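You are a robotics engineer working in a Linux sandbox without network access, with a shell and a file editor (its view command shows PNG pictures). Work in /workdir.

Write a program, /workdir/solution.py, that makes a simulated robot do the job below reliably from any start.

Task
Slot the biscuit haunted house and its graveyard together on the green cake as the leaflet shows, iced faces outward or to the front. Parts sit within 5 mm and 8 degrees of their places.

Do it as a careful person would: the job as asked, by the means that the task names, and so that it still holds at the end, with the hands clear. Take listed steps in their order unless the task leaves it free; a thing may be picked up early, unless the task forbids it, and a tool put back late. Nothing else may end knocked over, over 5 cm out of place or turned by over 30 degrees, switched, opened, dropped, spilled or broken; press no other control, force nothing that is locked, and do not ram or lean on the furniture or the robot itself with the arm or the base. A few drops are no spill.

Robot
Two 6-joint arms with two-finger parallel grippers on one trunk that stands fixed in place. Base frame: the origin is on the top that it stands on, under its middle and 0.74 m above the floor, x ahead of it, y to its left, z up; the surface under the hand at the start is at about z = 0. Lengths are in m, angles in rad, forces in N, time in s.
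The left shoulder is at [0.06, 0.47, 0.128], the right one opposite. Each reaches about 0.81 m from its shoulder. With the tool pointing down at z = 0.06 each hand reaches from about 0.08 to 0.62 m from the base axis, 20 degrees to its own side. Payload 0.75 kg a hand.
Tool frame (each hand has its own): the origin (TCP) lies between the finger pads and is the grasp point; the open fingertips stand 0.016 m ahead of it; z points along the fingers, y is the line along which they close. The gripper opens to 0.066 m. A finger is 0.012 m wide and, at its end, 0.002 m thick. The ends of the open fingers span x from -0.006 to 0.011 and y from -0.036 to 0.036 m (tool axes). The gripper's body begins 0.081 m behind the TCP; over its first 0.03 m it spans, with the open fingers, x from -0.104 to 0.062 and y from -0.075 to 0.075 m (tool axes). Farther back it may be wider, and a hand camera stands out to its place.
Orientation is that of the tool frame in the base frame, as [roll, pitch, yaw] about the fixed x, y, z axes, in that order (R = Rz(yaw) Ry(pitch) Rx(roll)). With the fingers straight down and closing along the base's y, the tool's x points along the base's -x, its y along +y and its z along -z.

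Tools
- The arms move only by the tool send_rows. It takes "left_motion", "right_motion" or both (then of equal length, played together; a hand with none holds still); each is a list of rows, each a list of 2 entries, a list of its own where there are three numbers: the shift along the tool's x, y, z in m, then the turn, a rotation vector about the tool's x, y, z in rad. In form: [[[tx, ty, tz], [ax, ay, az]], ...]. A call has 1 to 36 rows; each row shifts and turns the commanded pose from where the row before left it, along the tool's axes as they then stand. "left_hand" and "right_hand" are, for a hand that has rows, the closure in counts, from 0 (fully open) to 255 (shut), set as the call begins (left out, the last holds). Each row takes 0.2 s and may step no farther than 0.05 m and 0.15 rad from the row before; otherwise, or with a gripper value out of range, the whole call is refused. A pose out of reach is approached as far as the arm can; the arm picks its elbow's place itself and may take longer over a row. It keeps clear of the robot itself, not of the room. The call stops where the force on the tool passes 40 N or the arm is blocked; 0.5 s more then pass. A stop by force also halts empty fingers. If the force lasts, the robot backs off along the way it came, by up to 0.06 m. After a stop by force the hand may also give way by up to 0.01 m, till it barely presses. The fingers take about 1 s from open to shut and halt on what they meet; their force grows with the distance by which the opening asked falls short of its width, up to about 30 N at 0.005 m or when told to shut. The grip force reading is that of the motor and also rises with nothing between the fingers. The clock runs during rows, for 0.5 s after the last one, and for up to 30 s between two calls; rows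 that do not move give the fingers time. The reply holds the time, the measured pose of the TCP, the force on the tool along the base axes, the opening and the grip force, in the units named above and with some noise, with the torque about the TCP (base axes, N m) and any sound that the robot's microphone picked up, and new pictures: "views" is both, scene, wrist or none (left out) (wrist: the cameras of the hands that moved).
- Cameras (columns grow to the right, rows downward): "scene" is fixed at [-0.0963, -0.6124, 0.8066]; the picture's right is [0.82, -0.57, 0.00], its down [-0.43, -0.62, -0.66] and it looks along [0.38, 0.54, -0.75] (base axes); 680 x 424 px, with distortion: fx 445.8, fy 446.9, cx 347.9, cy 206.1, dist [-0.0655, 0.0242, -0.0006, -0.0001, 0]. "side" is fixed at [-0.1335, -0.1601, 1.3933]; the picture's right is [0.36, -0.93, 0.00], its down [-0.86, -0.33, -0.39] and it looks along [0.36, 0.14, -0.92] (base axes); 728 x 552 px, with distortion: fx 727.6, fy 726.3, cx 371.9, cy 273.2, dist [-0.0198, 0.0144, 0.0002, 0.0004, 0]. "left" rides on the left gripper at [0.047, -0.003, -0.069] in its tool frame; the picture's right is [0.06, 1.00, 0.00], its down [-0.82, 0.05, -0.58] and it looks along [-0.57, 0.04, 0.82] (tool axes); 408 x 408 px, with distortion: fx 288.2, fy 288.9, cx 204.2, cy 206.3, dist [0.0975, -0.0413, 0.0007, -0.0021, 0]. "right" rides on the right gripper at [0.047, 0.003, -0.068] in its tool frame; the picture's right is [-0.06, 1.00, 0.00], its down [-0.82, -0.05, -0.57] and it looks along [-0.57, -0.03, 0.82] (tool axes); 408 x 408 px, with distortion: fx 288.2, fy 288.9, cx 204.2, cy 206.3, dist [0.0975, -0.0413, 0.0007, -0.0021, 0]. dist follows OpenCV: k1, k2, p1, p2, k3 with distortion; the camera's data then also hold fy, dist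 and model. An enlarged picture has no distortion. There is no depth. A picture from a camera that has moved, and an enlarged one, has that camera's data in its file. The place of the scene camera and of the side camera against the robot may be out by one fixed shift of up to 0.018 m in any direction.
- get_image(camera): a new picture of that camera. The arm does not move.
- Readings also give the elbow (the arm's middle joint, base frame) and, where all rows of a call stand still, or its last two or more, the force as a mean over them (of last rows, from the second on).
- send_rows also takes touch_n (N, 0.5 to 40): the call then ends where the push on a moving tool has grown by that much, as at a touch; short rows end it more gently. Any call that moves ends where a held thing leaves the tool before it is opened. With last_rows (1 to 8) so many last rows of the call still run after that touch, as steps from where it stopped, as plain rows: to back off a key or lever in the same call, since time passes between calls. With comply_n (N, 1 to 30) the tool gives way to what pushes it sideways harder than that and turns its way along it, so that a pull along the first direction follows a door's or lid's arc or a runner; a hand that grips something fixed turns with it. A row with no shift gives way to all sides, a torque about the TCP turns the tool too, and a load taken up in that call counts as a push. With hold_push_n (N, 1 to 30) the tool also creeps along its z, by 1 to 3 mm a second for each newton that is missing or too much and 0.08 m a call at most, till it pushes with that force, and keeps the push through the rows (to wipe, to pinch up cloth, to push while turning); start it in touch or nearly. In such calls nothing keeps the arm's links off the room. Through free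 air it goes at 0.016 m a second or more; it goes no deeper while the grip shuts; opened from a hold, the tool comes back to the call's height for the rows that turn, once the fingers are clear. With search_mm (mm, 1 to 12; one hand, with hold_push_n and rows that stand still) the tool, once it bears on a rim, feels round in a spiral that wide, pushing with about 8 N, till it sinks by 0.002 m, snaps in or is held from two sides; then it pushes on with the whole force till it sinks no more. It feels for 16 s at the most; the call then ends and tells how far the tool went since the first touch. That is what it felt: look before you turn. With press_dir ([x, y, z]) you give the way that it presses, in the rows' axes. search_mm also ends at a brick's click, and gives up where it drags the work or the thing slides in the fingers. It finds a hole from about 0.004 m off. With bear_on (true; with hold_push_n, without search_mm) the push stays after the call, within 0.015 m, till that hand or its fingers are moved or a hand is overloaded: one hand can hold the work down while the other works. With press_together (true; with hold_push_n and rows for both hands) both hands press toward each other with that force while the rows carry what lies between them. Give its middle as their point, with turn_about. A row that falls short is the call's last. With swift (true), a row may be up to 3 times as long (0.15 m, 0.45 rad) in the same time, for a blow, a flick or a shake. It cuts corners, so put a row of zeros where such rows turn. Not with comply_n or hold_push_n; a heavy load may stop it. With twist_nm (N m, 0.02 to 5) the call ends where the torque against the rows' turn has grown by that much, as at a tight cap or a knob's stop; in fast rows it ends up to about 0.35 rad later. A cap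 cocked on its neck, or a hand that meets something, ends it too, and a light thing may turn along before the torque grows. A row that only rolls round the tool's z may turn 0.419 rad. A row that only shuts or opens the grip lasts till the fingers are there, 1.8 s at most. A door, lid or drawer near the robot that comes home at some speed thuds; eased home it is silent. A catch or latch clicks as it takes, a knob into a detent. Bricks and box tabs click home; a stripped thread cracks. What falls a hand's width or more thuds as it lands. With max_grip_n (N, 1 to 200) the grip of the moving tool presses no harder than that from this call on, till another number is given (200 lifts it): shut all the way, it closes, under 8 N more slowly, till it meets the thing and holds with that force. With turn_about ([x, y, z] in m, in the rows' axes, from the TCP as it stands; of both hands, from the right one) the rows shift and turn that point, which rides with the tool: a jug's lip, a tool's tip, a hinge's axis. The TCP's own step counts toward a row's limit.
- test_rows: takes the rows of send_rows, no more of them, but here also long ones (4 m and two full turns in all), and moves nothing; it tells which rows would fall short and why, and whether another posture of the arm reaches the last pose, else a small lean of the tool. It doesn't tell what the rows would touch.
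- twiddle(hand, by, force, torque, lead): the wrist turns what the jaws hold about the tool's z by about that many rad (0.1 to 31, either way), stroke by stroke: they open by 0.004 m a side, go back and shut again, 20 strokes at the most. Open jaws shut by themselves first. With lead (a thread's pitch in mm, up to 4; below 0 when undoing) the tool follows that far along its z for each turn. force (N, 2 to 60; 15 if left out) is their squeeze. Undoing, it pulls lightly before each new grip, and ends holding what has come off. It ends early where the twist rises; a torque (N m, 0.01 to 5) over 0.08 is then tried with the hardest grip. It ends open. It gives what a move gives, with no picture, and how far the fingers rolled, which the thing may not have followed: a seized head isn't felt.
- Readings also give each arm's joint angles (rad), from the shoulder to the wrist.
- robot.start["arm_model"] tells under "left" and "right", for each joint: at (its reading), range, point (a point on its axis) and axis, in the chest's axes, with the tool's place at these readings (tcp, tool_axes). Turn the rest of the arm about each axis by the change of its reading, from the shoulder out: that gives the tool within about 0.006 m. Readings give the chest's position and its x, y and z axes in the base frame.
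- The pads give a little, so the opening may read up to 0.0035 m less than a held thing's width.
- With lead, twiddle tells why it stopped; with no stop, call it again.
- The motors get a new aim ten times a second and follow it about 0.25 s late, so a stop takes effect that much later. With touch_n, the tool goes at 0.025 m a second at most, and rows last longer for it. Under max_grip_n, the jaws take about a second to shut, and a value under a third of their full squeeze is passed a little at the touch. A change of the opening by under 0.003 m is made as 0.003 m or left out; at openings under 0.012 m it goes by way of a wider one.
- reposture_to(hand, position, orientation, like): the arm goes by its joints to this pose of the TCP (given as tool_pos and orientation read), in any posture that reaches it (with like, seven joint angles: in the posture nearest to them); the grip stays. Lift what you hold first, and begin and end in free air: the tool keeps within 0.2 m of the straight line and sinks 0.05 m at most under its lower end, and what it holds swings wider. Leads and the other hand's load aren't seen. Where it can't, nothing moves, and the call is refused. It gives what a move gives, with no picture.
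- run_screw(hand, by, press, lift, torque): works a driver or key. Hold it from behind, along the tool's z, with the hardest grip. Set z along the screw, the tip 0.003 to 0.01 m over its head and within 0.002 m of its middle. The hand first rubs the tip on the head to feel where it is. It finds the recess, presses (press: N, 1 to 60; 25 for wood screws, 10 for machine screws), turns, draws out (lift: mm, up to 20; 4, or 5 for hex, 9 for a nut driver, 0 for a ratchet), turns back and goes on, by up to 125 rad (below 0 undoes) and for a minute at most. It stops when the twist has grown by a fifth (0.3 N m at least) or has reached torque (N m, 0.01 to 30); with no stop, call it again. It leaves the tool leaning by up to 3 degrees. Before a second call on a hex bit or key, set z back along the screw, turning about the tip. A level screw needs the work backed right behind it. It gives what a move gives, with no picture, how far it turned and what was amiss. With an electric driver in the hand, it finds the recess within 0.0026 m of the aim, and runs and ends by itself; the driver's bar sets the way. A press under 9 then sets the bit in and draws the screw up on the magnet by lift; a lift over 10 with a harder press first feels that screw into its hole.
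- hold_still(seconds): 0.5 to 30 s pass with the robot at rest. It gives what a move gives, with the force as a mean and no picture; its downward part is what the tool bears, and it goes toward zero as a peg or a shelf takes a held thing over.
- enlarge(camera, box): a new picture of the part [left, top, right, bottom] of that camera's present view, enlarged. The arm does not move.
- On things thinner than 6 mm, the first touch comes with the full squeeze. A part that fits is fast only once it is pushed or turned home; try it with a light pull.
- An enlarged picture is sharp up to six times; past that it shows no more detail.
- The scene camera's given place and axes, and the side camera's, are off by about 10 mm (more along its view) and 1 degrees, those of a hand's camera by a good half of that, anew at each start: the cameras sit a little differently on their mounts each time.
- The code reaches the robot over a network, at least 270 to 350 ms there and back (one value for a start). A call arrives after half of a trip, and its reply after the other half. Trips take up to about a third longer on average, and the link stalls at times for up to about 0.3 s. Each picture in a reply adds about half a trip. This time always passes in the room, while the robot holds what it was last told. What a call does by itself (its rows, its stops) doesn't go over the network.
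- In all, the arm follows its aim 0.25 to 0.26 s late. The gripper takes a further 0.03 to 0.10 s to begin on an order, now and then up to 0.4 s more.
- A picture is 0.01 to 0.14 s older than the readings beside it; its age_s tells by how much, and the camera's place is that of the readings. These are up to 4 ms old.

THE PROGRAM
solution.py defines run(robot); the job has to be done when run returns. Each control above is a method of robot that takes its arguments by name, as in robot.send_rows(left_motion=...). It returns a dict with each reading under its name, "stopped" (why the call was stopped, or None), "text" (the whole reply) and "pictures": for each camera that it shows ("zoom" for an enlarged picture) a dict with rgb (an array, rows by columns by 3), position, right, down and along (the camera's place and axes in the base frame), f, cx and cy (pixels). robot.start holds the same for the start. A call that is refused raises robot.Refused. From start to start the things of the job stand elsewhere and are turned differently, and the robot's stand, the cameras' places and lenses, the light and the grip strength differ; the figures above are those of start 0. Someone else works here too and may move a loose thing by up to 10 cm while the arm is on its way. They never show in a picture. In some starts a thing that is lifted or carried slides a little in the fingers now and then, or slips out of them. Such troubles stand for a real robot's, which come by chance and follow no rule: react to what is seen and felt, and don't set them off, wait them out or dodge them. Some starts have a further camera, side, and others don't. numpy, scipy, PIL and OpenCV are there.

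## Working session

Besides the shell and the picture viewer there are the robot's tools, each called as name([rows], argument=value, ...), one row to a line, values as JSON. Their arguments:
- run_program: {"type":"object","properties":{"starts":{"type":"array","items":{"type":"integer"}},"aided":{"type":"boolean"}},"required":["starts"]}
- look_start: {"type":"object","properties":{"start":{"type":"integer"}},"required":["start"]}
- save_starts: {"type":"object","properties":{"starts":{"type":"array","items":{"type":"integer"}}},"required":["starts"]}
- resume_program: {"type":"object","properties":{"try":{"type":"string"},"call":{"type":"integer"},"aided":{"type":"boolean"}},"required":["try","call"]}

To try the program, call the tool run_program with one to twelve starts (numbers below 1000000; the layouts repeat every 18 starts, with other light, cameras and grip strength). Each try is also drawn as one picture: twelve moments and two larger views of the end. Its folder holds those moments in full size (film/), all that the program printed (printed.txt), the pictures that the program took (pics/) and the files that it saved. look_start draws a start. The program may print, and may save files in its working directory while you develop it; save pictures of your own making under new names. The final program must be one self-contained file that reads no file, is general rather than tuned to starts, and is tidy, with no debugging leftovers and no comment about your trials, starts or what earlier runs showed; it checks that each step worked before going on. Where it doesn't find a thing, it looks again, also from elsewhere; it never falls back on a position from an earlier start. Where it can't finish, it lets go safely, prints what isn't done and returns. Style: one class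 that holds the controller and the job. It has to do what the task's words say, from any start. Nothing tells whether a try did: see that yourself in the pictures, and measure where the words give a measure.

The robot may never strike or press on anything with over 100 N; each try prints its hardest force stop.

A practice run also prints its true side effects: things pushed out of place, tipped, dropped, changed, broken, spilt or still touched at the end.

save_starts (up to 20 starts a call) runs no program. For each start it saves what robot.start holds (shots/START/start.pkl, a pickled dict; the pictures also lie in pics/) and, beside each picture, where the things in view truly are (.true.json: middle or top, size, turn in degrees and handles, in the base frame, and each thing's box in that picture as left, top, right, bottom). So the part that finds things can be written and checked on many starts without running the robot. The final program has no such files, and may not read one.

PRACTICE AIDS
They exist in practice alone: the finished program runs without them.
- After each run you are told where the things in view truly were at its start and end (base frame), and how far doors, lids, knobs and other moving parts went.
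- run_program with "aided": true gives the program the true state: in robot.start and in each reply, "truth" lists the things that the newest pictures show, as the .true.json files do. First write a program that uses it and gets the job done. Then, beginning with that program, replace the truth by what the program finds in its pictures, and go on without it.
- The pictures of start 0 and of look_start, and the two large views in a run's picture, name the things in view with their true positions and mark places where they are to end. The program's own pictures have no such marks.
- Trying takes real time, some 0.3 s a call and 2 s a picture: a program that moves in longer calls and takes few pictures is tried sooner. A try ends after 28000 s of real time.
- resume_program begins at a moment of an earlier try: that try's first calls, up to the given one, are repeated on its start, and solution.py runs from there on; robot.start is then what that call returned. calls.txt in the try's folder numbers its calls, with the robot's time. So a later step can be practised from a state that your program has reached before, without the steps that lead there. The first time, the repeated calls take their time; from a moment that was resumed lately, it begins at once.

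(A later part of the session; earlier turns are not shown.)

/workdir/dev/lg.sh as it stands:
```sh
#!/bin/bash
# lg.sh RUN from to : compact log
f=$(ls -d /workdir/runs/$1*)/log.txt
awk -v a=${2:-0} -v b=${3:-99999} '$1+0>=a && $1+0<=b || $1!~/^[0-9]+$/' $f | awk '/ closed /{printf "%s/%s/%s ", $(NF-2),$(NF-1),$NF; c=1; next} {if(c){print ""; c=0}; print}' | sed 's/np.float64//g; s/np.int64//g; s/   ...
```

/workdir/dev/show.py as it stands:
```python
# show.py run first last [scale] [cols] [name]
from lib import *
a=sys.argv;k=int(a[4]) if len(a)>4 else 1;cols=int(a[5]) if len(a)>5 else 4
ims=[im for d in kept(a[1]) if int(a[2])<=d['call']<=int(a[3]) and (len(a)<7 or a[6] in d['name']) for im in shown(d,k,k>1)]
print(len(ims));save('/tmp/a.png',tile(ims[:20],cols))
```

run_program(starts=[19,20,21,26,28,31])

```text
start 19: the program ran to its end; ended at 1863 s after 642 calls; force stops 0; side effects: hh grave1 is still touched; picture: runs/039_start19/film.png
truly, at the start (base frame, m): gingerbread house front middle [0.426, 0.37, 0.078], turned -98.0 degrees; gingerbread side wall middle [0.287, 0.453, 0.047], turned -98.0 degrees; gingerbread side wall middle [0.269, 0.331, 0.047], turned -98.0 degrees; split tree biscuit middle [0.361, 0.44, 0.057], turned -98.0 degrees; pointed tree biscuit middle [0.344, 0.322, 0.055], turned -98.0 degrees; ghost biscuit middle [0.196, 0.311, 0.041], turned -98.0 degrees; gravestone biscuit middle [0.223, 0.497, 0.035], turned -98.0 degrees; gravestone biscuit middle [0.214, 0.436, 0.035], turned -98.0 degrees; gravestone biscuit middle [0.205, 0.374, 0.035], turned -98.0 degrees; plain gingerbread gable middle [0.515, -0.307, 0.078], turned -91.0 degrees; bat biscuit middle [0.35, -0.305, 0.041], turned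 -91.0 degrees; roof biscuit middle [0.405, -0.306, 0.053], turned -91.0 degrees; roof biscuit middle [0.46, -0.306, 0.053], turned -91.0 degrees; sugar pumpkin middle [0.179, -0.164, 0.023], turned -27.0 degrees; fence biscuit middle [0.295, -0.22, 0.032], turned -91.0 degrees; fence biscuit middle [0.295, -0.313, 0.032], turned -91.0 degrees
truly, at the end (base frame, m): gingerbread house front middle [0.33, 0.095, 0.078], turned -90.0 degrees; gingerbread side wall middle [0.38, 0.047, 0.047], turned 0.0 degrees; gingerbread side wall middle [0.38, 0.143, 0.047], turned -180.0 degrees; split tree biscuit middle [0.392, -0.05, 0.057], turned -90.0 degrees; pointed tree biscuit middle [0.392, -0.05, 0.071], turned 0.0 degrees; ghost biscuit middle [0.195, 0.311, 0.041], turned -98.0 degrees; gravestone biscuit middle [0.31, -0.012, 0.035], turned -90.0 degrees; gravestone biscuit middle [0.358, 0.364, 0.304], turned 0.0 degrees; gravestone biscuit middle [0.31, -0.072, 0.035], turned -90.0 degrees; plain gingerbread gable middle [0.43, 0.095, 0.078], turned -90.0 degrees; bat biscuit middle [0.38, 0.094, 0.161], turned 0.0 degrees; roof biscuit middle [0.38, 0.055, 0.116], turned 0.0 degrees; roof biscuit middle [0.379, 0.134, 0.116], turned 180.0 degrees; sugar pumpkin middle [0.179, -0.164, 0.023], turned -27.0 degrees; fence biscuit middle [0.295, -0.22, 0.032], turned -91.0 degrees; fence biscuit middle [0.294, -0.313, 0.032], turned -91.0 degrees
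roof: it does not go in
gravestone: it does not go in
gravestone: it is not to be seen in the fingers
gravestone: it does not go in
FAILED gravestone
calls 642 pics 127 robot s 1477 all s 1557 cpu 76

start 20: the program ran to its end; ended at 1829 s after 631 calls; force stops 0; side effects: hh grave2 is still touched; picture: runs/039_start20/film.png
truly, at the start (base frame, m): gingerbread house front middle [0.415, 0.509, 0.078], turned -95.0 degrees; gingerbread side wall middle [0.271, 0.585, 0.047], turned -95.0 degrees; gingerbread side wall middle [0.26, 0.461, 0.047], turned -95.0 degrees; split tree biscuit middle [0.346, 0.576, 0.057], turned -95.0 degrees; pointed tree biscuit middle [0.335, 0.457, 0.055], turned -95.0 degrees; ghost biscuit middle [0.188, 0.438, 0.041], turned -95.0 degrees; gravestone biscuit middle [0.205, 0.625, 0.035], turned -95.0 degrees; gravestone biscuit middle [0.199, 0.563, 0.035], turned -95.0 degrees; gravestone biscuit middle [0.194, 0.501, 0.035], turned -95.0 degrees; plain gingerbread gable middle [0.341, -0.196, 0.078], turned -87.0 degrees; bat biscuit middle [0.176, -0.204, 0.041], turned -87.0 degrees; roof biscuit middle [0.231, -0.201, 0.053], turned -87.0 degrees; roof biscuit middle [0.286, -0.199, 0.053], turned -87.0 degrees; sugar pumpkin middle [0.552, -0.148, 0.023], turned 56.0 degrees; fence biscuit middle [0.118, -0.121, 0.032], turned -87.0 degrees; fence biscuit middle [0.122, -0.214, 0.032], turned -87.0 degrees
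truly, at the end (base frame, m): gingerbread house front middle [0.28, 0.195, 0.078], turned -90.0 degrees; gingerbread side wall middle [0.33, 0.243, 0.047], turned 180.0 degrees; gingerbread side wall middle [0.33, 0.147, 0.047], turned 0.0 degrees; split tree biscuit middle [0.342, 0.05, 0.057], turned -90.0 degrees; pointed tree biscuit middle [0.342, 0.049, 0.071], turned 0.0 degrees; ghost biscuit middle [0.188, 0.438, 0.041], turned -95.0 degrees; gravestone biscuit middle [0.205, 0.625, 0.035], turned -95.0 degrees; gravestone biscuit middle [0.26, 0.088, 0.035], turned -90.0 degrees; gravestone biscuit middle [0.355, 0.359, 0.304], turned 0.0 degrees; plain gingerbread gable middle [0.38, 0.195, 0.078], turned -90.0 degrees; bat biscuit middle [0.33, 0.194, 0.161], turned 0.0 degrees; roof biscuit middle [0.329, 0.234, 0.116], turned 180.0 degrees; roof biscuit middle [0.33, 0.155, 0.116], turned 0.0 degrees; sugar pumpkin middle [0.552, -0.148, 0.023], turned 56.0 degrees; fence biscuit middle [0.118, -0.121, 0.032], turned -87.0 degrees; fence biscuit middle [0.122, -0.214, 0.032], turned -87.0 degrees
side wall: it does not go in
side wall: it does not go in
gravestone: it does not go in
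gravestone: it does not go in
gravestone: it does not go in
FAILED gravestone
calls 631 pics 126 robot s 1532 all s 1602 cpu 67

start 21: the program ran to its end; ended at 2097 s after 789 calls; force stops 0; side effects: hh fence0 is still touched; picture: runs/039_start21/film.png
truly, at the start (base frame, m): gingerbread house front middle [0.394, 0.355, 0.078], turned -104.0 degrees; gingerbread side wall middle [0.264, 0.452, 0.047], turned -104.0 degrees; gingerbread side wall middle [0.233, 0.332, 0.047], turned -104.0 degrees; split tree biscuit middle [0.336, 0.431, 0.057], turned -104.0 degrees; pointed tree biscuit middle [0.307, 0.315, 0.055], turned -104.0 degrees; ghost biscuit middle [0.158, 0.32, 0.041], turned -104.0 degrees; gravestone biscuit middle [0.204, 0.502, 0.035], turned -104.0 degrees; gravestone biscuit middle [0.189, 0.442, 0.035], turned -104.0 degrees; gravestone biscuit middle [0.174, 0.382, 0.035], turned -104.0 degrees; plain gingerbread gable middle [0.472, -0.3, 0.078], turned -87.0 degrees; bat biscuit middle [0.307, -0.308, 0.041], turned -87.0 degrees; roof biscuit middle [0.362, -0.305, 0.053], turned -87.0 degrees; roof biscuit middle [0.417, -0.303, 0.053], turned -87.0 degrees; sugar pumpkin middle [0.016, -0.194, 0.023], turned -13.0 degrees; fence biscuit middle [0.248, -0.226, 0.032], turned -87.0 degrees; fence biscuit middle [0.253, -0.319, 0.032], turned -87.0 degrees
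truly, at the end (base frame, m): gingerbread house front middle [0.33, 0.095, 0.078], turned -89.0 degrees; gingerbread side wall middle [0.38, 0.047, 0.047], turned 0.0 degrees; gingerbread side wall middle [0.38, 0.143, 0.047], turned -180.0 degrees; split tree biscuit middle [0.392, -0.05, 0.057], turned -90.0 degrees; pointed tree biscuit middle [0.392, -0.05, 0.071], turned -1.0 degrees; ghost biscuit middle [0.158, 0.32, 0.041], turned -104.0 degrees; gravestone biscuit middle [0.31, -0.072, 0.035], turned -89.0 degrees; gravestone biscuit middle [0.189, 0.442, 0.035], turned -104.0 degrees; gravestone biscuit middle [0.31, -0.012, 0.035], turned -90.0 degrees; plain gingerbread gable middle [0.43, 0.095, 0.078], turned -90.0 degrees; bat biscuit middle [0.38, 0.095, 0.161], turned 0.0 degrees; roof biscuit middle [0.379, 0.134, 0.116], turned -180.0 degrees; roof biscuit middle [0.379, 0.056, 0.116], turned 0.0 degrees; sugar pumpkin middle [0.016, -0.194, 0.023], turned -13.0 degrees; fence biscuit middle [0.35, 0.365, 0.313], turned 1.0 degrees; fence biscuit middle [0.253, -0.319, 0.032], turned -87.0 degrees
bat: it is not where it was
gravestone: no grip takes it there
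gravestone: no grip takes it there
gravestone: no grip takes it there
gravestone: the fingers did not close on it
FAILED gravestone
ghost: no grip takes it there
ghost: no grip takes it there
ghost: no grip takes it there
FAILED ghost
fence: it does not sit right
fence: it has shifted in the fingers
fence: no grip takes it there
FAILED fence
calls 789 pics 119 robot s 1678 all s 1767 cpu 85

start 26: the program ran to its end; ended at 1508 s after 544 calls; force stops 0; side effects: hh trunk is still touched; picture: runs/039_start26/film.png
truly, at the start (base frame, m): gingerbread house front middle [0.442, 0.475, 0.078], turned -93.0 degrees; gingerbread side wall middle [0.295, 0.544, 0.047], turned -93.0 degrees; gingerbread side wall middle [0.289, 0.42, 0.047], turned -93.0 degrees; split tree biscuit middle [0.37, 0.538, 0.057], turned -93.0 degrees; pointed tree biscuit middle [0.364, 0.418, 0.055], turned -93.0 degrees; ghost biscuit middle [0.218, 0.393, 0.041], turned -93.0 degrees; gravestone biscuit middle [0.227, 0.581, 0.035], turned -93.0 degrees; gravestone biscuit middle [0.224, 0.519, 0.035], turned -93.0 degrees; gravestone biscuit middle [0.221, 0.457, 0.035], turned -93.0 degrees; plain gingerbread gable middle [0.382, -0.164, 0.078], turned -76.0 degrees; bat biscuit middle [0.222, -0.205, 0.041], turned -76.0 degrees; roof biscuit middle [0.275, -0.192, 0.053], turned -76.0 degrees; roof biscuit middle [0.329, -0.178, 0.053], turned -76.0 degrees; sugar pumpkin middle [0.241, -0.376, 0.018], turned 147.0 degrees; fence biscuit middle [0.148, -0.137, 0.032], turned -76.0 degrees; fence biscuit middle [0.171, -0.227, 0.032], turned -76.0 degrees
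truly, at the end (base frame, m): gingerbread house front middle [0.33, 0.195, 0.078], turned -90.0 degrees; gingerbread side wall middle [0.38, 0.243, 0.047], turned 180.0 degrees; gingerbread side wall middle [0.38, 0.147, 0.047], turned 0.0 degrees; split tree biscuit middle [0.336, 0.362, 0.296], turned 0.0 degrees; pointed tree biscuit middle [0.367, 0.416, 0.055], turned -93.0 degrees; ghost biscuit middle [0.22, 0.393, 0.041], turned -93.0 degrees; gravestone biscuit middle [0.231, 0.581, 0.035], turned -93.0 degrees; gravestone biscuit middle [0.228, 0.519, 0.035], turned -93.0 degrees; gravestone biscuit middle [0.224, 0.457, 0.035], turned -93.0 degrees; plain gingerbread gable middle [0.43, 0.195, 0.078], turned -90.0 degrees; bat biscuit middle [0.257, 0.194, 0.025], turned 11.0 degrees; roof biscuit middle [0.38, 0.156, 0.116], turned 0.0 degrees; roof biscuit middle [0.379, 0.235, 0.116], turned -180.0 degrees; sugar pumpkin middle [0.241, -0.376, 0.018], turned 147.0 degrees; fence biscuit middle [0.148, -0.137, 0.032], turned -76.0 degrees; fence biscuit middle [0.171, -0.227, 0.032], turned -76.0 degrees
side wall: it does not go in
side wall: it does not go in
side wall: it does not go in
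side wall: it does not go in
bat: it is not to be seen in the fingers
bat: lost
bat: lost
FAILED bat
split tree: the left arm stopped: stopped in row 4 (left hand): the held thing left the tool; the commanded pose is now the measured one
split tree: the left arm stopped: stopped in row 1 (left hand): the held thing left the tool; the commanded pose is now the measured one
split tree: the left arm stopped: stopped in row 9 (left hand): the held thing left the tool; the commanded pose is now the measured one
FAILED split tree
calls 544 pics 108 robot s 1260 all s 1312 cpu 48

start 28: the program ran to its end; ended at 1016 s after 330 calls; force stops 0; side effects: hh roof0 is still touched; picture: runs/039_start28/film.png
truly, at the start (base frame, m): gingerbread house front middle [0.43, 0.385, 0.078], turned -81.0 degrees; gingerbread side wall middle [0.272, 0.422, 0.047], turned -81.0 degrees; gingerbread side wall middle [0.291, 0.3, 0.047], turned -81.0 degrees; split tree biscuit middle [0.346, 0.432, 0.057], turned -81.0 degrees; pointed tree biscuit middle [0.365, 0.314, 0.055], turned -81.0 degrees; ghost biscuit middle [0.227, 0.259, 0.041], turned -81.0 degrees; gravestone biscuit middle [0.197, 0.445, 0.035], turned -81.0 degrees; gravestone biscuit middle [0.207, 0.384, 0.035], turned -81.0 degrees; gravestone biscuit middle [0.217, 0.322, 0.035], turned -81.0 degrees; plain gingerbread gable middle [0.474, -0.35, 0.078], turned -87.0 degrees; bat biscuit middle [0.309, -0.359, 0.041], turned -87.0 degrees; roof biscuit middle [0.364, -0.356, 0.053], turned -87.0 degrees; roof biscuit middle [0.419, -0.353, 0.053], turned -87.0 degrees; sugar pumpkin middle [0.097, -0.108, 0.023], turned -31.0 degrees; fence biscuit middle [0.249, -0.277,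 0.032], turned -87.0 degrees; fence biscuit middle [0.255, -0.37, 0.032], turned -87.0 degrees
truly, at the end (base frame, m): gingerbread house front middle [0.28, 0.045, 0.078], turned -90.0 degrees; gingerbread side wall middle [0.33, -0.003, 0.047], turned 0.0 degrees; gingerbread side wall middle [0.33, 0.093, 0.047], turned 180.0 degrees; split tree biscuit middle [0.346, 0.432, 0.057], turned -81.0 degrees; pointed tree biscuit middle [0.365, 0.314, 0.055], turned -81.0 degrees; ghost biscuit middle [0.227, 0.259, 0.041], turned -81.0 degrees; gravestone biscuit middle [0.198, 0.445, 0.035], turned -81.0 degrees; gravestone biscuit middle [0.207, 0.384, 0.035], turned -81.0 degrees; gravestone biscuit middle [0.217, 0.322, 0.035], turned -81.0 degrees; plain gingerbread gable middle [0.38, 0.045, 0.078], turned -90.0 degrees; bat biscuit middle [0.33, 0.045, 0.161], turned 0.0 degrees; roof biscuit middle [0.343, -0.361, 0.29], turned -180.0 degrees; roof biscuit middle [0.419, -0.353, 0.053], turned -87.0 degrees; sugar pumpkin middle [0.097, -0.108, 0.023], turned -31.0 degrees; fence biscuit middle [0.249, -0.277, 0.032], turned -87.0 degrees; fence biscuit middle [0.255, -0.37, 0.032], turned -87.0 degrees
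side wall: it does not go in
roof: it has shifted in the fingers
roof: no grip takes it there
roof: no grip takes it there
FAILED roof
calls 330 pics 78 robot s 795 all s 835 cpu 36

start 31: the program ran to its end; ended at 996 s after 326 calls; force stops 0; side effects: hh bat is still touched; picture: runs/039_start31/film.png
truly, at the start (base frame, m): gingerbread house front middle [0.435, 0.523, 0.078], turned -83.0 degrees; gingerbread side wall middle [0.278, 0.566, 0.047], turned -83.0 degrees; gingerbread side wall middle [0.294, 0.443, 0.047], turned -83.0 degrees; split tree biscuit middle [0.353, 0.573, 0.057], turned -83.0 degrees; pointed tree biscuit middle [0.368, 0.454, 0.055], turned -83.0 degrees; ghost biscuit middle [0.228, 0.405, 0.041], turned -83.0 degrees; gravestone biscuit middle [0.205, 0.591, 0.035], turned -83.0 degrees; gravestone biscuit middle [0.212, 0.53, 0.035], turned -83.0 degrees; gravestone biscuit middle [0.22, 0.468, 0.035], turned -83.0 degrees; plain gingerbread gable middle [0.45, -0.17, 0.078], turned -90.0 degrees; bat biscuit middle [0.285, -0.17, 0.041], turned -90.0 degrees; roof biscuit middle [0.34, -0.17, 0.053], turned -90.0 degrees; roof biscuit middle [0.395, -0.17, 0.053], turned -90.0 degrees; sugar pumpkin middle [0.332, -0.349, 0.023], turned -36.0 degrees; fence biscuit middle [0.23, -0.085, 0.032], turned -90.0 degrees; fence biscuit middle [0.23, -0.178, 0.032], turned -90.0 degrees
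truly, at the end (base frame, m): gingerbread house front middle [0.33, 0.195, 0.078], turned -90.0 degrees; gingerbread side wall middle [0.38, 0.243, 0.047], turned 179.0 degrees; gingerbread side wall middle [0.38, 0.147, 0.047], turned 0.0 degrees; split tree biscuit middle [0.353, 0.573, 0.057], turned -83.0 degrees; pointed tree biscuit middle [0.368, 0.454, 0.055], turned -83.0 degrees; ghost biscuit middle [0.228, 0.405, 0.041], turned -83.0 degrees; gravestone biscuit middle [0.205, 0.591, 0.035], turned -83.0 degrees; gravestone biscuit middle [0.212, 0.53, 0.035], turned -83.0 degrees; gravestone biscuit middle [0.22, 0.468, 0.035], turned -83.0 degrees; plain gingerbread gable middle [0.43, 0.195, 0.078], turned -89.0 degrees; bat biscuit middle [0.362, 0.331, 0.276], turned -1.0 degrees; roof biscuit middle [0.34, -0.17, 0.053], turned -90.0 degrees; roof biscuit middle [0.395, -0.17, 0.053], turned -90.0 degrees; sugar pumpkin middle [0.332, -0.349, 0.023], turned -36.0 degrees; fence biscuit middle [0.23, -0.085, 0.032], turned -90.0 degrees; fence biscuit middle [0.23, -0.178, 0.032], turned -90.0 degrees
side wall: it does not go in
side wall: it does not go in
bat: the left arm stopped: stopped in row 4 (left hand): the held thing left the tool; the commanded pose is now the measured one
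bat: the left arm stopped: stopped in row 14 (left hand): the held thing left the tool; the commanded pose is now the measured one
bat: the left arm stopped: stopped in row 10 (left hand): the held thing left the tool; the commanded pose is now the measured one
FAILED bat
~^^^^^^^^^^^^^^^^^^^^^^^^^^^^^^^^^^^^^^^^^^^
  File "solution.py", line 1021, in travel
    self.follow(arm, path)
    ~~~~~~~~~~~^^^^^^^^^^^
  File "solution.py", line 856, in follow
    self.send(arm, aims + [aims[-1]] * 2 + [path[-1] + sag], **options)
    ~~~~~~~~~^^^^^^^^^^^^^^^^^^^^^^^^^^^^^^^^^^^^^^^^^^^^^^^^^^^^^^^^^^
  File "solution.py", line 845, in send
    raise RuntimeError(f"the {arm.name} arm stopped: {reply['stopped'] or 'out of reach'}")
RuntimeError: the left arm stopped: stopped in row 11 (left hand): the held thing left the tool; the commanded pose is now the measured one

calls 326 pics 75 robot s 828 all s 860 cpu 30
```

```bash
cd /workdir/dev; for s in 19 20 21 26 28 31; do grep -h "errors" ../runs/039_start$s/log.txt | tail -2 | sed 's/  */ /g' | cut -c1-330; done; ./lg.sh 039_start20 60 175 | grep -v "travel\|vantage"
```

```text
72 errors [ 12.14 -7.4 1.24 -48.1 13.5 21.51 -0.09 4.73 3.2 -7.71 -7.99 -5.53 0.39 -0.15 -0.12 -2.58 6.32] [375.73 92.19 21.57] -0.195 [0.15 0.42 0.37 0.69 0.55 0.38 0.53 0.4 0.45 0.56 0.37 0.33 0.58 0.62 0.37]
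94 errors [ 20.46 -5.35 -6.25 -75.77 26.82 36.57 -4.89 -1.47 -2.25 4.71 -3.01 -1.71 -0.4 0.74 0.17 -5.12 9.01] [376.34 92.09 21.51] -0.102 [0.46 0.35 0.77 0.48 0.54 0.76 0.71 0.24 0.57 0.7 0.61 0.49 0.35 0.22 0.22 0.43 0.62]
75 errors [-24.85 -1.38 -0.37 71.31 6.52 -35.73 0.64 5.09 6.39 -6.81 6.71 4.43 -0.49 -0.88 -0.58 7.01 -0.44] [327.22 196.64 21.63] -0.165 [0.59 0.54 0.47 0.52 0.82 0.69 0.46 0.46 0.6 0.54 0.82 0.41 0.35 0.68 0.51 0.37]
102 errors [-18.12 4.86 -0.35 52.07 26.37 -25.54 -5.34 1.52 2.35 -3.74 1.61 1.47 0.52 0.5 0.08 4.35 -3.74] [326.98 196.84 21.82] -0.208 [0.25 0.43 0.37 0.41 0.26 0.38 0.33 0.38 0.22 0.16 0.45 0.34 0.25 0.58 0.26 0.32 0.49]
74 errors [ 22.82 -4.75 -6.08 -83.88 -16.4 49.04 -0.86 1.39 -10.22 -0.02 12.24 8.69 0.32 0.44 0.31 0.07 6.56] [384.72 90.28 21.39] -0.137 [0.56 0.57 0.66 1.27 0.47 0.81 0.81 0.23 0.26 0.36 0.86 0.65 0.49 0.81 0.64 0.98]
96 errors [ 2.41 6.84 -1.19 -27.93 -0.01 -3.74 0.34 -4.37 4.5 1.9 9.1 6.5 -0.3 -1.99 -0.03 1.27 -3.02] [383.18 90.58 21.31] -0.371 [0.35 0.39 0.65 0.29 0.3 0.42 0.54 0.46 0.26 0.35 0.59 0.43 0.58 0.42 0.37 0.57]
73 errors [-10.63 -2.98 -6.71 41.2 3.94 0.01 -3.94 1.79 12.72 6.61 -2.34 -1.58 -0.19 -1.9 -0.65 3.94 6.82] [380.63 195.36 21.25] 0.051 [0.45 0.29 0.54 0.51 0.56 0.47 0.49 0.34 0.31 0.52 0.64 0.35 0.31 0.45 0.68 0.38]
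99 errors [ -6.04 7.62 4.35 14.82 5.94 -18.62 -3.81 -3.43 4.44 -9.95 8.06 5.86 0.24 0.77 0.1 0.94 -8.98] [379.46 195.2 21.66] -0.188 [0.42 0.47 0.52 0.38 0.31 0.42 0.27 0.34 0.36 0.43 0.4 0.38 0.23 0.33 0.33 0.29 0.31]
77 errors [ 6.95 -1.89 -0.41 -17.32 31.72 4.04 -0.08 5.23 -7.83 3. 3.05 2.21 0.01 1.14 -1.15 -1.95 1.96] [324.54 45.48 21.32] 0.027 [0.12 0.51 0.26 0.62 0.55 0.41 0.44 0.39 0.46 0.47 0.39 0.32 0.42 0.41 0.3 0.25]
102 errors [ -6.81 2.82 4.17 20.68 17.01 -15.37 -1.18 -3.56 4.17 7.08 -3.73 -2.66 -0.01 -1.1 1.04 -0.02 -4.59] [324.94 45.68 21.48] 0.081 [0.28 0.44 0.5 0.34 0.36 0.3 0.61 0.43 0.49 0.42 0.34 0.41 0.43 0.46 0.47 0.68 0.33]
74 errors [-31.41 2.62 -4.86 96.01 7.88 52.11 -0.75 1.87 1.2 3.76 -2.12 -1. -0.1 -2.86 -0.47 5.66 -2.79] [379.97 195.24 21.88] -0.055 [0.48 0.84 0.49 0.36 0.55 0.82 0.27 0.55 0.52 0.52 0.2 0.59 0.47 0.54 0.72 0.27]
99 errors [ 19.13 0.42 -1.38 -63.45 5.7 -20.39 0.82 0.85 7.89 -6.9 5.21 3.39 0.09 2.65 -0.15 -1.96 -0.59] [379.96 195.44 22. ] -0.058 [0.16 0.43 0.36 0.27 0.38 0.42 0.33 0.32 0.46 0.19 0.5 0.41 0.45 0.3 0.33 0.51 0.37]
62 cake left 0.98 243 [ 0.11 0.29 0.64 0.02 -0.96 0.41]
65 cake left 0.96 193 [-0.01 -0.13 -0.22 1.8 2.98 -1.18]
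68 cake left 0.94 154 [ 0.49 0.26 -0.19 -1.42 -0.12 1.25]
70 cake left 0.96 178 [-0.05 0.05 -0.32 -4.59 0.27 -1.49]
73 cake left 0.97 237 [-0.17 0.09 -0.32 0.85 1.56 -0.25]
75 cake left 0.96 152 [ 0.04 0.14 0.11 -0.65 -0.96 1.01]
75 errors [-24.85 -1.38 -0.37 71.31 6.52 -35.73 0.64 5.09 6.39 -6.81 6.71 4.43 -0.49 -0.88 -0.58 7.01 -0.44] [327.22 196.64 21.63] -0.165 [0.59 0.54 0.47 0.52 0.82 0.69 0.46 0.46 0.6 0.54 0.82 0.41 0.35 0.68 0.51 0.37]
78 cake right 0.93 200 [-0.01 0.15 0.04 -1.07 3.53 -1.17]
81 cake right 0.97 221 [ 0.04 0.34 -0.04 -0.6 0.44 0.73]
84 cake right 0.96 253 [-0.04 0.06 0.07 -1.84 -0.48 -0.78]
86 cake right 0.97 181 [-0.02 0.15 -0.1 0.61 0.85 -0.62]
89 cake right 0.97 208 [-0.07 0.13 -0.11 -1.25 1.03 0.03]
92 cake right 0.97 246 [-0.01 -0.15 0.13 -0.53 -1.17 -0.75]
95 cake right 0.95 178 [-0.19 0.35 0.35 1.11 -0.15 -0.3 ]
97 cake right 0.97 218 [ 0.06 0.18 -0.07 -0.44 -0.83 -0.56]
99 cake right 0.98 207 [-0.02 -0.1 0.29 0.27 -0.03 0.11]
102 cake right 0.96 255 [ 0.42 0.13 0.12 0.07 -0.5 -1.25]
102 errors [-18.12 4.86 -0.35 52.07 26.37 -25.54 -5.34 1.52 2.35 -3.74 1.61 1.47 0.52 0.5 0.08 4.35 -3.74] [326.98 196.84 21.82] -0.208 [0.25 0.43 0.37 0.41 0.26 0.38 0.33 0.38 0.22 0.16 0.45 0.34 0.25 0.58 0.26 0.32 0.49]
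103 ===== plain gable
103 plan plain gable left 0.466 [ -0.2 119.81 0. ] [ 0.83 -0.55 0. ]
106 rack right 0.76 156 [-0.7 1.03 0. 0. 0. -3.11]
106 fit plain gable [(0.81)] 50 [-1.84 0.17 0. -0.04 -0.2 0.39]
107 settled left 1 [ 0.17 -0.97 -2.29 9.98 -13.55 1.51]
108 settled left 0 [-0.92 0.09 0.74 3.81 -3.65 -0.56]
10.7/6.0/2.7 
125 true up right 0.96 180 [ 0.24 0.41 0.36 -0.3 0.22 0.14]
125 true up right 0.91 90 [-0.1 0.08 -0.06 0.04 0.45 -0.11]
125 fit plain gable [(0.73)] 537 [ 0.47 0.06 3.85 -0.26 -0.6 -0.1 ]
125 grip 1.7 [ 0.04 -0.25 -0.1 ]
126 settled left 0 [-0.18 0.18 -0.8 2.46 0.25 -1.26]
128 true up right 0.94 87 [-0.21 0.07 -0.3 -0.04 0.53 -0.1 ]
128 fit plain gable [(0.95)] 271 [-0.03 0.17 0.06 0.34 0.61 0.47]
128 grip 2.7 [0.21 0.08 0.37]
130 true up right 0.95 87 [-0.19 0.03 -0.26 -0.1 0.55 -0.08]
130 fit plain gable [(0.95)] 272 [-0.11 0.03 -0.08 0.07 -0.14 0.07]
130 grip 2.3 [0.24 0.15 0.44]
136 settled left 6 [ 0.12 -0.08 -0.02 4.71 -3.92 -5.52]
138 true up right 0.95 66 [ 0.01 0.15 0.02 -0.31 0.52 -0.24]
138 fit plain gable [(0.94)] 240 [-0.18 0.06 -0.11 -0. 0.54 0.08]
138 grip 2.6 [0.3 0.15 0.52]
138 found [-0.74 10.73 -1.63 9.72 1.58 -9.96]
140 settled left 1 [ 0.47 0.66 0.06 2.9 -2.5 0.04]
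143 true up right 0.94 62 [ 0.06 0.06 0.18 -0.15 0.38 -0.14]
143 fit plain gable [(0.96)] 245 [ 0.06 0.24 0.12 -0.22 -0.09 0.08]
143 PLACED plain gable 0.961 [ 0.06 0.24 0.12 -0.22 -0.09 0.08]
143 ===== house front
143 plan house front left 0.3 [ -0.55 122.65 0. ] [ 0.44 -0.9 0. ]
146 rack left 0.91 167 [-0.16 -0.42 0. 0. 0. -4.5 ]
146 fit house front [(0.9)] 49 [-0.01 0. -0.18 0.07 -0.04 -0. ]
147 settled left 1 [-0.13 1.03 -0.85 5.23 4.09 4.13]
149 settled left 1 [ 0.09 0.59 1.39 -4.93 0.68 2.13]
10.4/6.0/4.5 
162 true up right 0.97 114 [-0.18 0.08 0.21 -0.22 0.42 -0.15]
162 true up right 0.96 99 [ 0.03 -0.09 -0.17 -0.24 -0.13 -0.01]
162 fit house front [(0.7), (0.7)] 506 [ 0.1 0.49 -0.59 0.06 0.07 0.24]
162 grip 4.5 [0.49 0.06 0.24]
163 settled left 0 [ 1.59 2.3 1.63 -1.74 0.79 8.96]
165 true up right 0.96 95 [-0.29 -0.03 -0.17 0.04 -0.03 -0.13]
165 fit house front [(0.89)] 253 [ 1.19 0.1 0.03 0.04 -0.6 0.28]
165 grip 4.3 [0.58 0.09 0.52]
167 true up right 0.95 82 [-0.28 -0.09 -0.15 -0.17 -0.13 -0.05]
167 fit house front [(0.88)] 252 [-0.26 0.07 -0.31 -0.04 -0.02 0.06]
167 grip 4.4 [0.65 0.05 0.58]
170 settled left 3 [-0.05 0.48 -0.52 -4.18 2.88 3.49]
172 true up right 0.95 78 [-0.22 0.09 -0.1 -0.07 0.18 -0.29]
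172 fit house front [(0.87)] 209 [ 0.35 0.05 0.25 -0. 0.35 -0.03]
172 grip 5.0 [0.7 0.06 0.55]
172 found [-0.92 8.21 -0.46 0.53 1.96 -7.67]
173 settled left 0 [-0.39 0.25 0.96 1.33 -6.66 -0.69]
```

```bash
cd /workdir/dev; cat > tr.sh <<'EOF'
#!/bin/bash
# tr.sh RUN pattern before : log before each matching trouble
./lg.sh $1 | grep -v "travel\|vantage\|true up" | grep -B${3:-12} "$2" | cut -c1-170
EOF
chmod +x tr.sh; ./tr.sh 039_start20 "TROUBLE side wall" 19; echo; echo; ./tr.sh 039_start26 "TROUBLE side wall" 9
```

```text
179 rack left 0.85 243 [-0.01 0.07 0. 0. 0. 1.76]
179 fit side wall [(0.85)] 61 [ 0. 0.22 0. 0.02 -0.01 0.03]
180 settled left 1 [-0.49 0.5 -1.5 -2.33 5.74 2.14]
181 settled left 0 [ 0.63 0.04 -0.56 3.17 5.46 -2.5 ]
10.4/6.0/2.8 
196 fit side wall [(0.94)] 297 [ 1.16 0.31 -0.81 -0.21 0.86 -0.64]
196 grip 2.2 [ 0.33 -0.21 -0.64]
197 settled left 0 [0.4 0.86 0.11 2.26 0.63 5.4 ]
199 fit side wall [(0.8)] 175 [-1.35 -0.17 0.24 0.18 -0.01 -0.36]
199 grip 2.4 [ 0.13 -0.03 -1. ]
200 settled left 0 [-0.42 0.28 0.51 1.4 -1.16 0.55]
202 fit side wall [(0.93)] 153 [ 1.55 0.01 -0.1 0.13 0.41 -0.01]
202 grip 2.7 [ 0.17 0.09 -1.01]
204 fit side wall [(0.93)] 153 [-0.02 0.06 -0. -0.09 0.08 0.01]
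204 grip 3.4 [ 0.24 -0. -1. ]
205 settled left 1 [-0.01 -0.46 -0.34 1.25 -5.7 0.88]
207 fit side wall [(0.49), (0.81)] 144 [-2.22 -0.11 -5.37 0.34 -0.37 -0.04]
207 grip 2.6 [ 0.06 0.34 -1.03]
207 found [ 0.2 15.73 -1.66 0.73 -3.09 1.63]
207 TROUBLE side wall it does not go in
--
233 ===== side wall
233 plan side wall left 0.162 [-0.54 73.36 0. ] [-0.04 -1. 0. ]
236 rack left 0.85 146 [0.06 0.45 0. 0. 0. 0.19]
236 fit side wall [(0.86)] 60 [ 0. 0.2 0. -0.03 -0.16 0.05]
237 settled left 1 [ 0.24 -0.73 -0.8 2.14 2.73 1.98]
239 settled left 1 [ 0.13 0.21 0.91 -2.43 -0.12 -3.22]
10.7/6.0/2.8 
253 fit side wall [(0.68), (0.68)] 232 [ 0.15 -0.55 0.47 -0.05 0.37 0.73]
253 grip 2.5 [-0.56 -0.05 0.73]
254 settled left 0 [-1.64 0.37 -0.79 -0.64 4.13 -6.8 ]
256 fit side wall [(0.65), (0.65)] 171 [ 0.29 0.09 -0.07 -0.73 -0.35 -0.09]
256 grip 2.7 [-0.46 -0.78 0.64]
260 settled left 3 [ 0.77 0.89 0.73 -5.2 2.27 3.16]
262 fit side wall [(0.87)] 150 [ 0.23 0.06 0.49 -0.16 0.13 0. ]
262 grip 2.5 [-0.41 -0.94 0.64]
265 settled left 3 [ 0.42 -1.12 -0.16 0.89 1.72 3.31]
267 fit side wall [(0.56), (0.82)] 150 [ 0.16 0.04 -4.47 -0.06 0.36 -0.06]
267 grip 2.6 [-0.3 -1. 0.59]
267 found [ 1.33 15.55 1.54 -1.11 -0.41 0.62]
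267 TROUBLE side wall it does not go in


192 settled left 1 [ 0.1 1.28 -0.24 3.06 -1.92 1.63]
194 fit side wall [(0.92)] 127 [-1.21 -0. 0.7 0.07 0.23 0.05]
194 grip 2.6 [-0.57 -0.12 -0.66]
196 fit side wall [(0.83)] 151 [-0.05 -0.01 -0.15 -0.1 0.02 0.03]
196 grip 2.5 [-0.58 -0.22 -0.64]
198 settled left 2 [-0.27 0.43 -0.19 1.21 0.97 -4.3 ]
200 fit side wall [(0.59), (0.78)] 124 [-1.87 -0.31 -2.79 0.76 0.73 -0.04]
200 grip 3.0 [-0.93 0.53 -0.67]
200 found [ -0.51 13.17 0.27 -9.29 -7.25 -15.92]
200 TROUBLE side wall it does not go in
--
210 fit side wall [(0.8)] 173 [-0.05 -0.04 -0.16 0.07 -0.17 -0.04]
210 grip 2.4 [ 0.34 0.33 -0.95]
212 settled left 1 [-0.23 -0.49 0.38 -0.06 0.06 0.99]
214 fit side wall [(0.9)] 146 [ 0.5 -0.15 0.23 0.43 0.43 -0.03]
214 grip 2.7 [ 0.2 0.75 -0.98]
215 settled left 1 [ 0.19 0.13 -0.09 -1.84 -1.5 -0.14]
217 fit side wall [(0.76)] 125 [-0.85 -0.16 -1.62 0.25 -0.43 -0.07]
217 grip 2.9 [-0. 1. -1.05]
217 found [-1.45 13.57 -0.94 2.73 -3.13 -0.68]
217 TROUBLE side wall it does not go in
--
271 fit side wall [(0.82)] 175 [-0.02 0.09 0.17 -0.09 -0.1 0.32]
271 grip 2.6 [-0.71 0.43 -0.17]
273 settled left 1 [ 0.05 -0.03 -0.79 4.29 -1.35 1.48]
275 fit side wall [(0.89)] 153 [-0.16 -0.05 0.25 -0.11 0.02 0.02]
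275 grip 2.0 [-0.77 0.32 -0.15]
281 settled left 6 [-0.52 -0.84 -0.55 2.66 -1.92 -0.3 ]
283 fit side wall [(0.82)] 128 [-0.22 -0.22 -1.42 0.4 -0.49 0.02]
283 grip 2.5 [-1. 0.72 -0.13]
283 found [ 1.14 12.71 0.45 -0.75 -5.36 -1.07]
283 TROUBLE side wall it does not go in
--
294 fit side wall [(0.67), (0.67)] 175 [-0.08 -0.18 0.34 0.76 0.06 -0.15]
294 grip 2.5 [-0.13 0.84 0.73]
297 settled left 2 [ 0.02 -1.46 -0.88 1.26 5.24 -0.49]
299 fit side wall [(0.82)] 151 [-0.11 0.03 -0.09 0.12 0.06 -0. ]
299 grip 2.6 [-0.11 0.96 0.72]
304 settled left 5 [ 0.2 0.13 0.49 -4.06 -0.47 4.23]
306 fit side wall [(0.71), (0.82)] 149 [-0.68 -0.02 -4.05 0.04 -0.5 -0.03]
306 grip 2.1 [-0.19 0.99 0.7 ]
306 found [ 1.39 15.77 2.1 -6.74 4.2 -2.23]
306 TROUBLE side wall it does not go in
```

```bash
cd /workdir/dev; grep -h "found" ../runs/039_*/log.txt | sed 's/  */ /g' | cut -d' ' -f3- | tr -d '[]' | awk '{printf "%5.1f %5.1f %5.1f | ", $1,$2,$3; if(NR%8==0) print ""}'; python show.py 039_start20 196 207 2 3
```

```text
 -0.1   7.2  -0.3 |   0.2   9.3  -0.2 |   0.2   9.1   1.1 |   0.1  10.1  -0.4 |   0.6  17.4   0.8 |   0.2   4.8   0.2 |  -0.1   6.7  -0.1 |   0.7  -1.3   1.0 | 
  0.7  11.0   0.1 |   0.3  78.6   0.1 |   0.3   5.4  -0.3 |  -0.8   6.6   1.8 |   0.7  13.7   0.3 |   1.4  13.2  -0.3 |  -0.7  10.7  -1.6 |  -0.9   8.2  -0.5 | 
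  0.2  15.7  -1.7 |  -1.2  10.8   0.2 |   1.3  15.6   1.5 |   0.5  10.0  -1.3 |   0.3  17.7   0.5 |  -0.2   2.1  -0.7 |  -0.2   1.9   1.0 |   0.1   7.6   0.6 | 
 -1.2  79.8   0.5 |  -0.8   7.4  -0.4 |  -0.6  13.4  -0.9 |   2.6  15.4  -0.7 |  -0.8  13.7  -1.4 |   0.4  11.0  -1.9 |   0.3   9.1   0.1 |   0.5   7.9   0.9 | 
 -0.5   8.0  -1.9 |  -1.1  16.2   0.2 |   0.1   3.6  -0.1 |  -0.9   2.2   1.2 |   0.4   5.9  -0.5 |   0.6  77.5  -0.8 |  -0.8  10.7  -0.5 |  -1.1   7.3  -0.8 | 
  0.7  12.3  -0.6 |  -0.8   9.4  -0.2 |   0.4   9.3  -0.9 |  -0.5  13.2   0.3 |  -1.4  13.6  -0.9 |  -0.4  10.7  -1.9 |   1.1  12.7   0.5 |   1.4  15.8   2.1 | 
 -0.1  10.0  -0.9 |  -0.7   3.3   0.2 |   0.6   2.2  -0.2 |  -0.2   6.5  -0.3 |   0.1   7.8  -2.1 |  -0.4   7.2   0.2 |  -0.1  15.4  -2.0 |  -0.5  11.1   0.6 | 
  0.5  10.3  -1.5 |  -0.1  14.7  -0.1 |   0.0   8.5  -1.8 |   0.2   9.5  -0.1 |  -0.4   9.9   0.3 |   1.1  13.8   1.3 |   0.1  15.9   2.0 |   1.6  12.8   1.8 | 
  0.7   6.2   0.7 | 6
```

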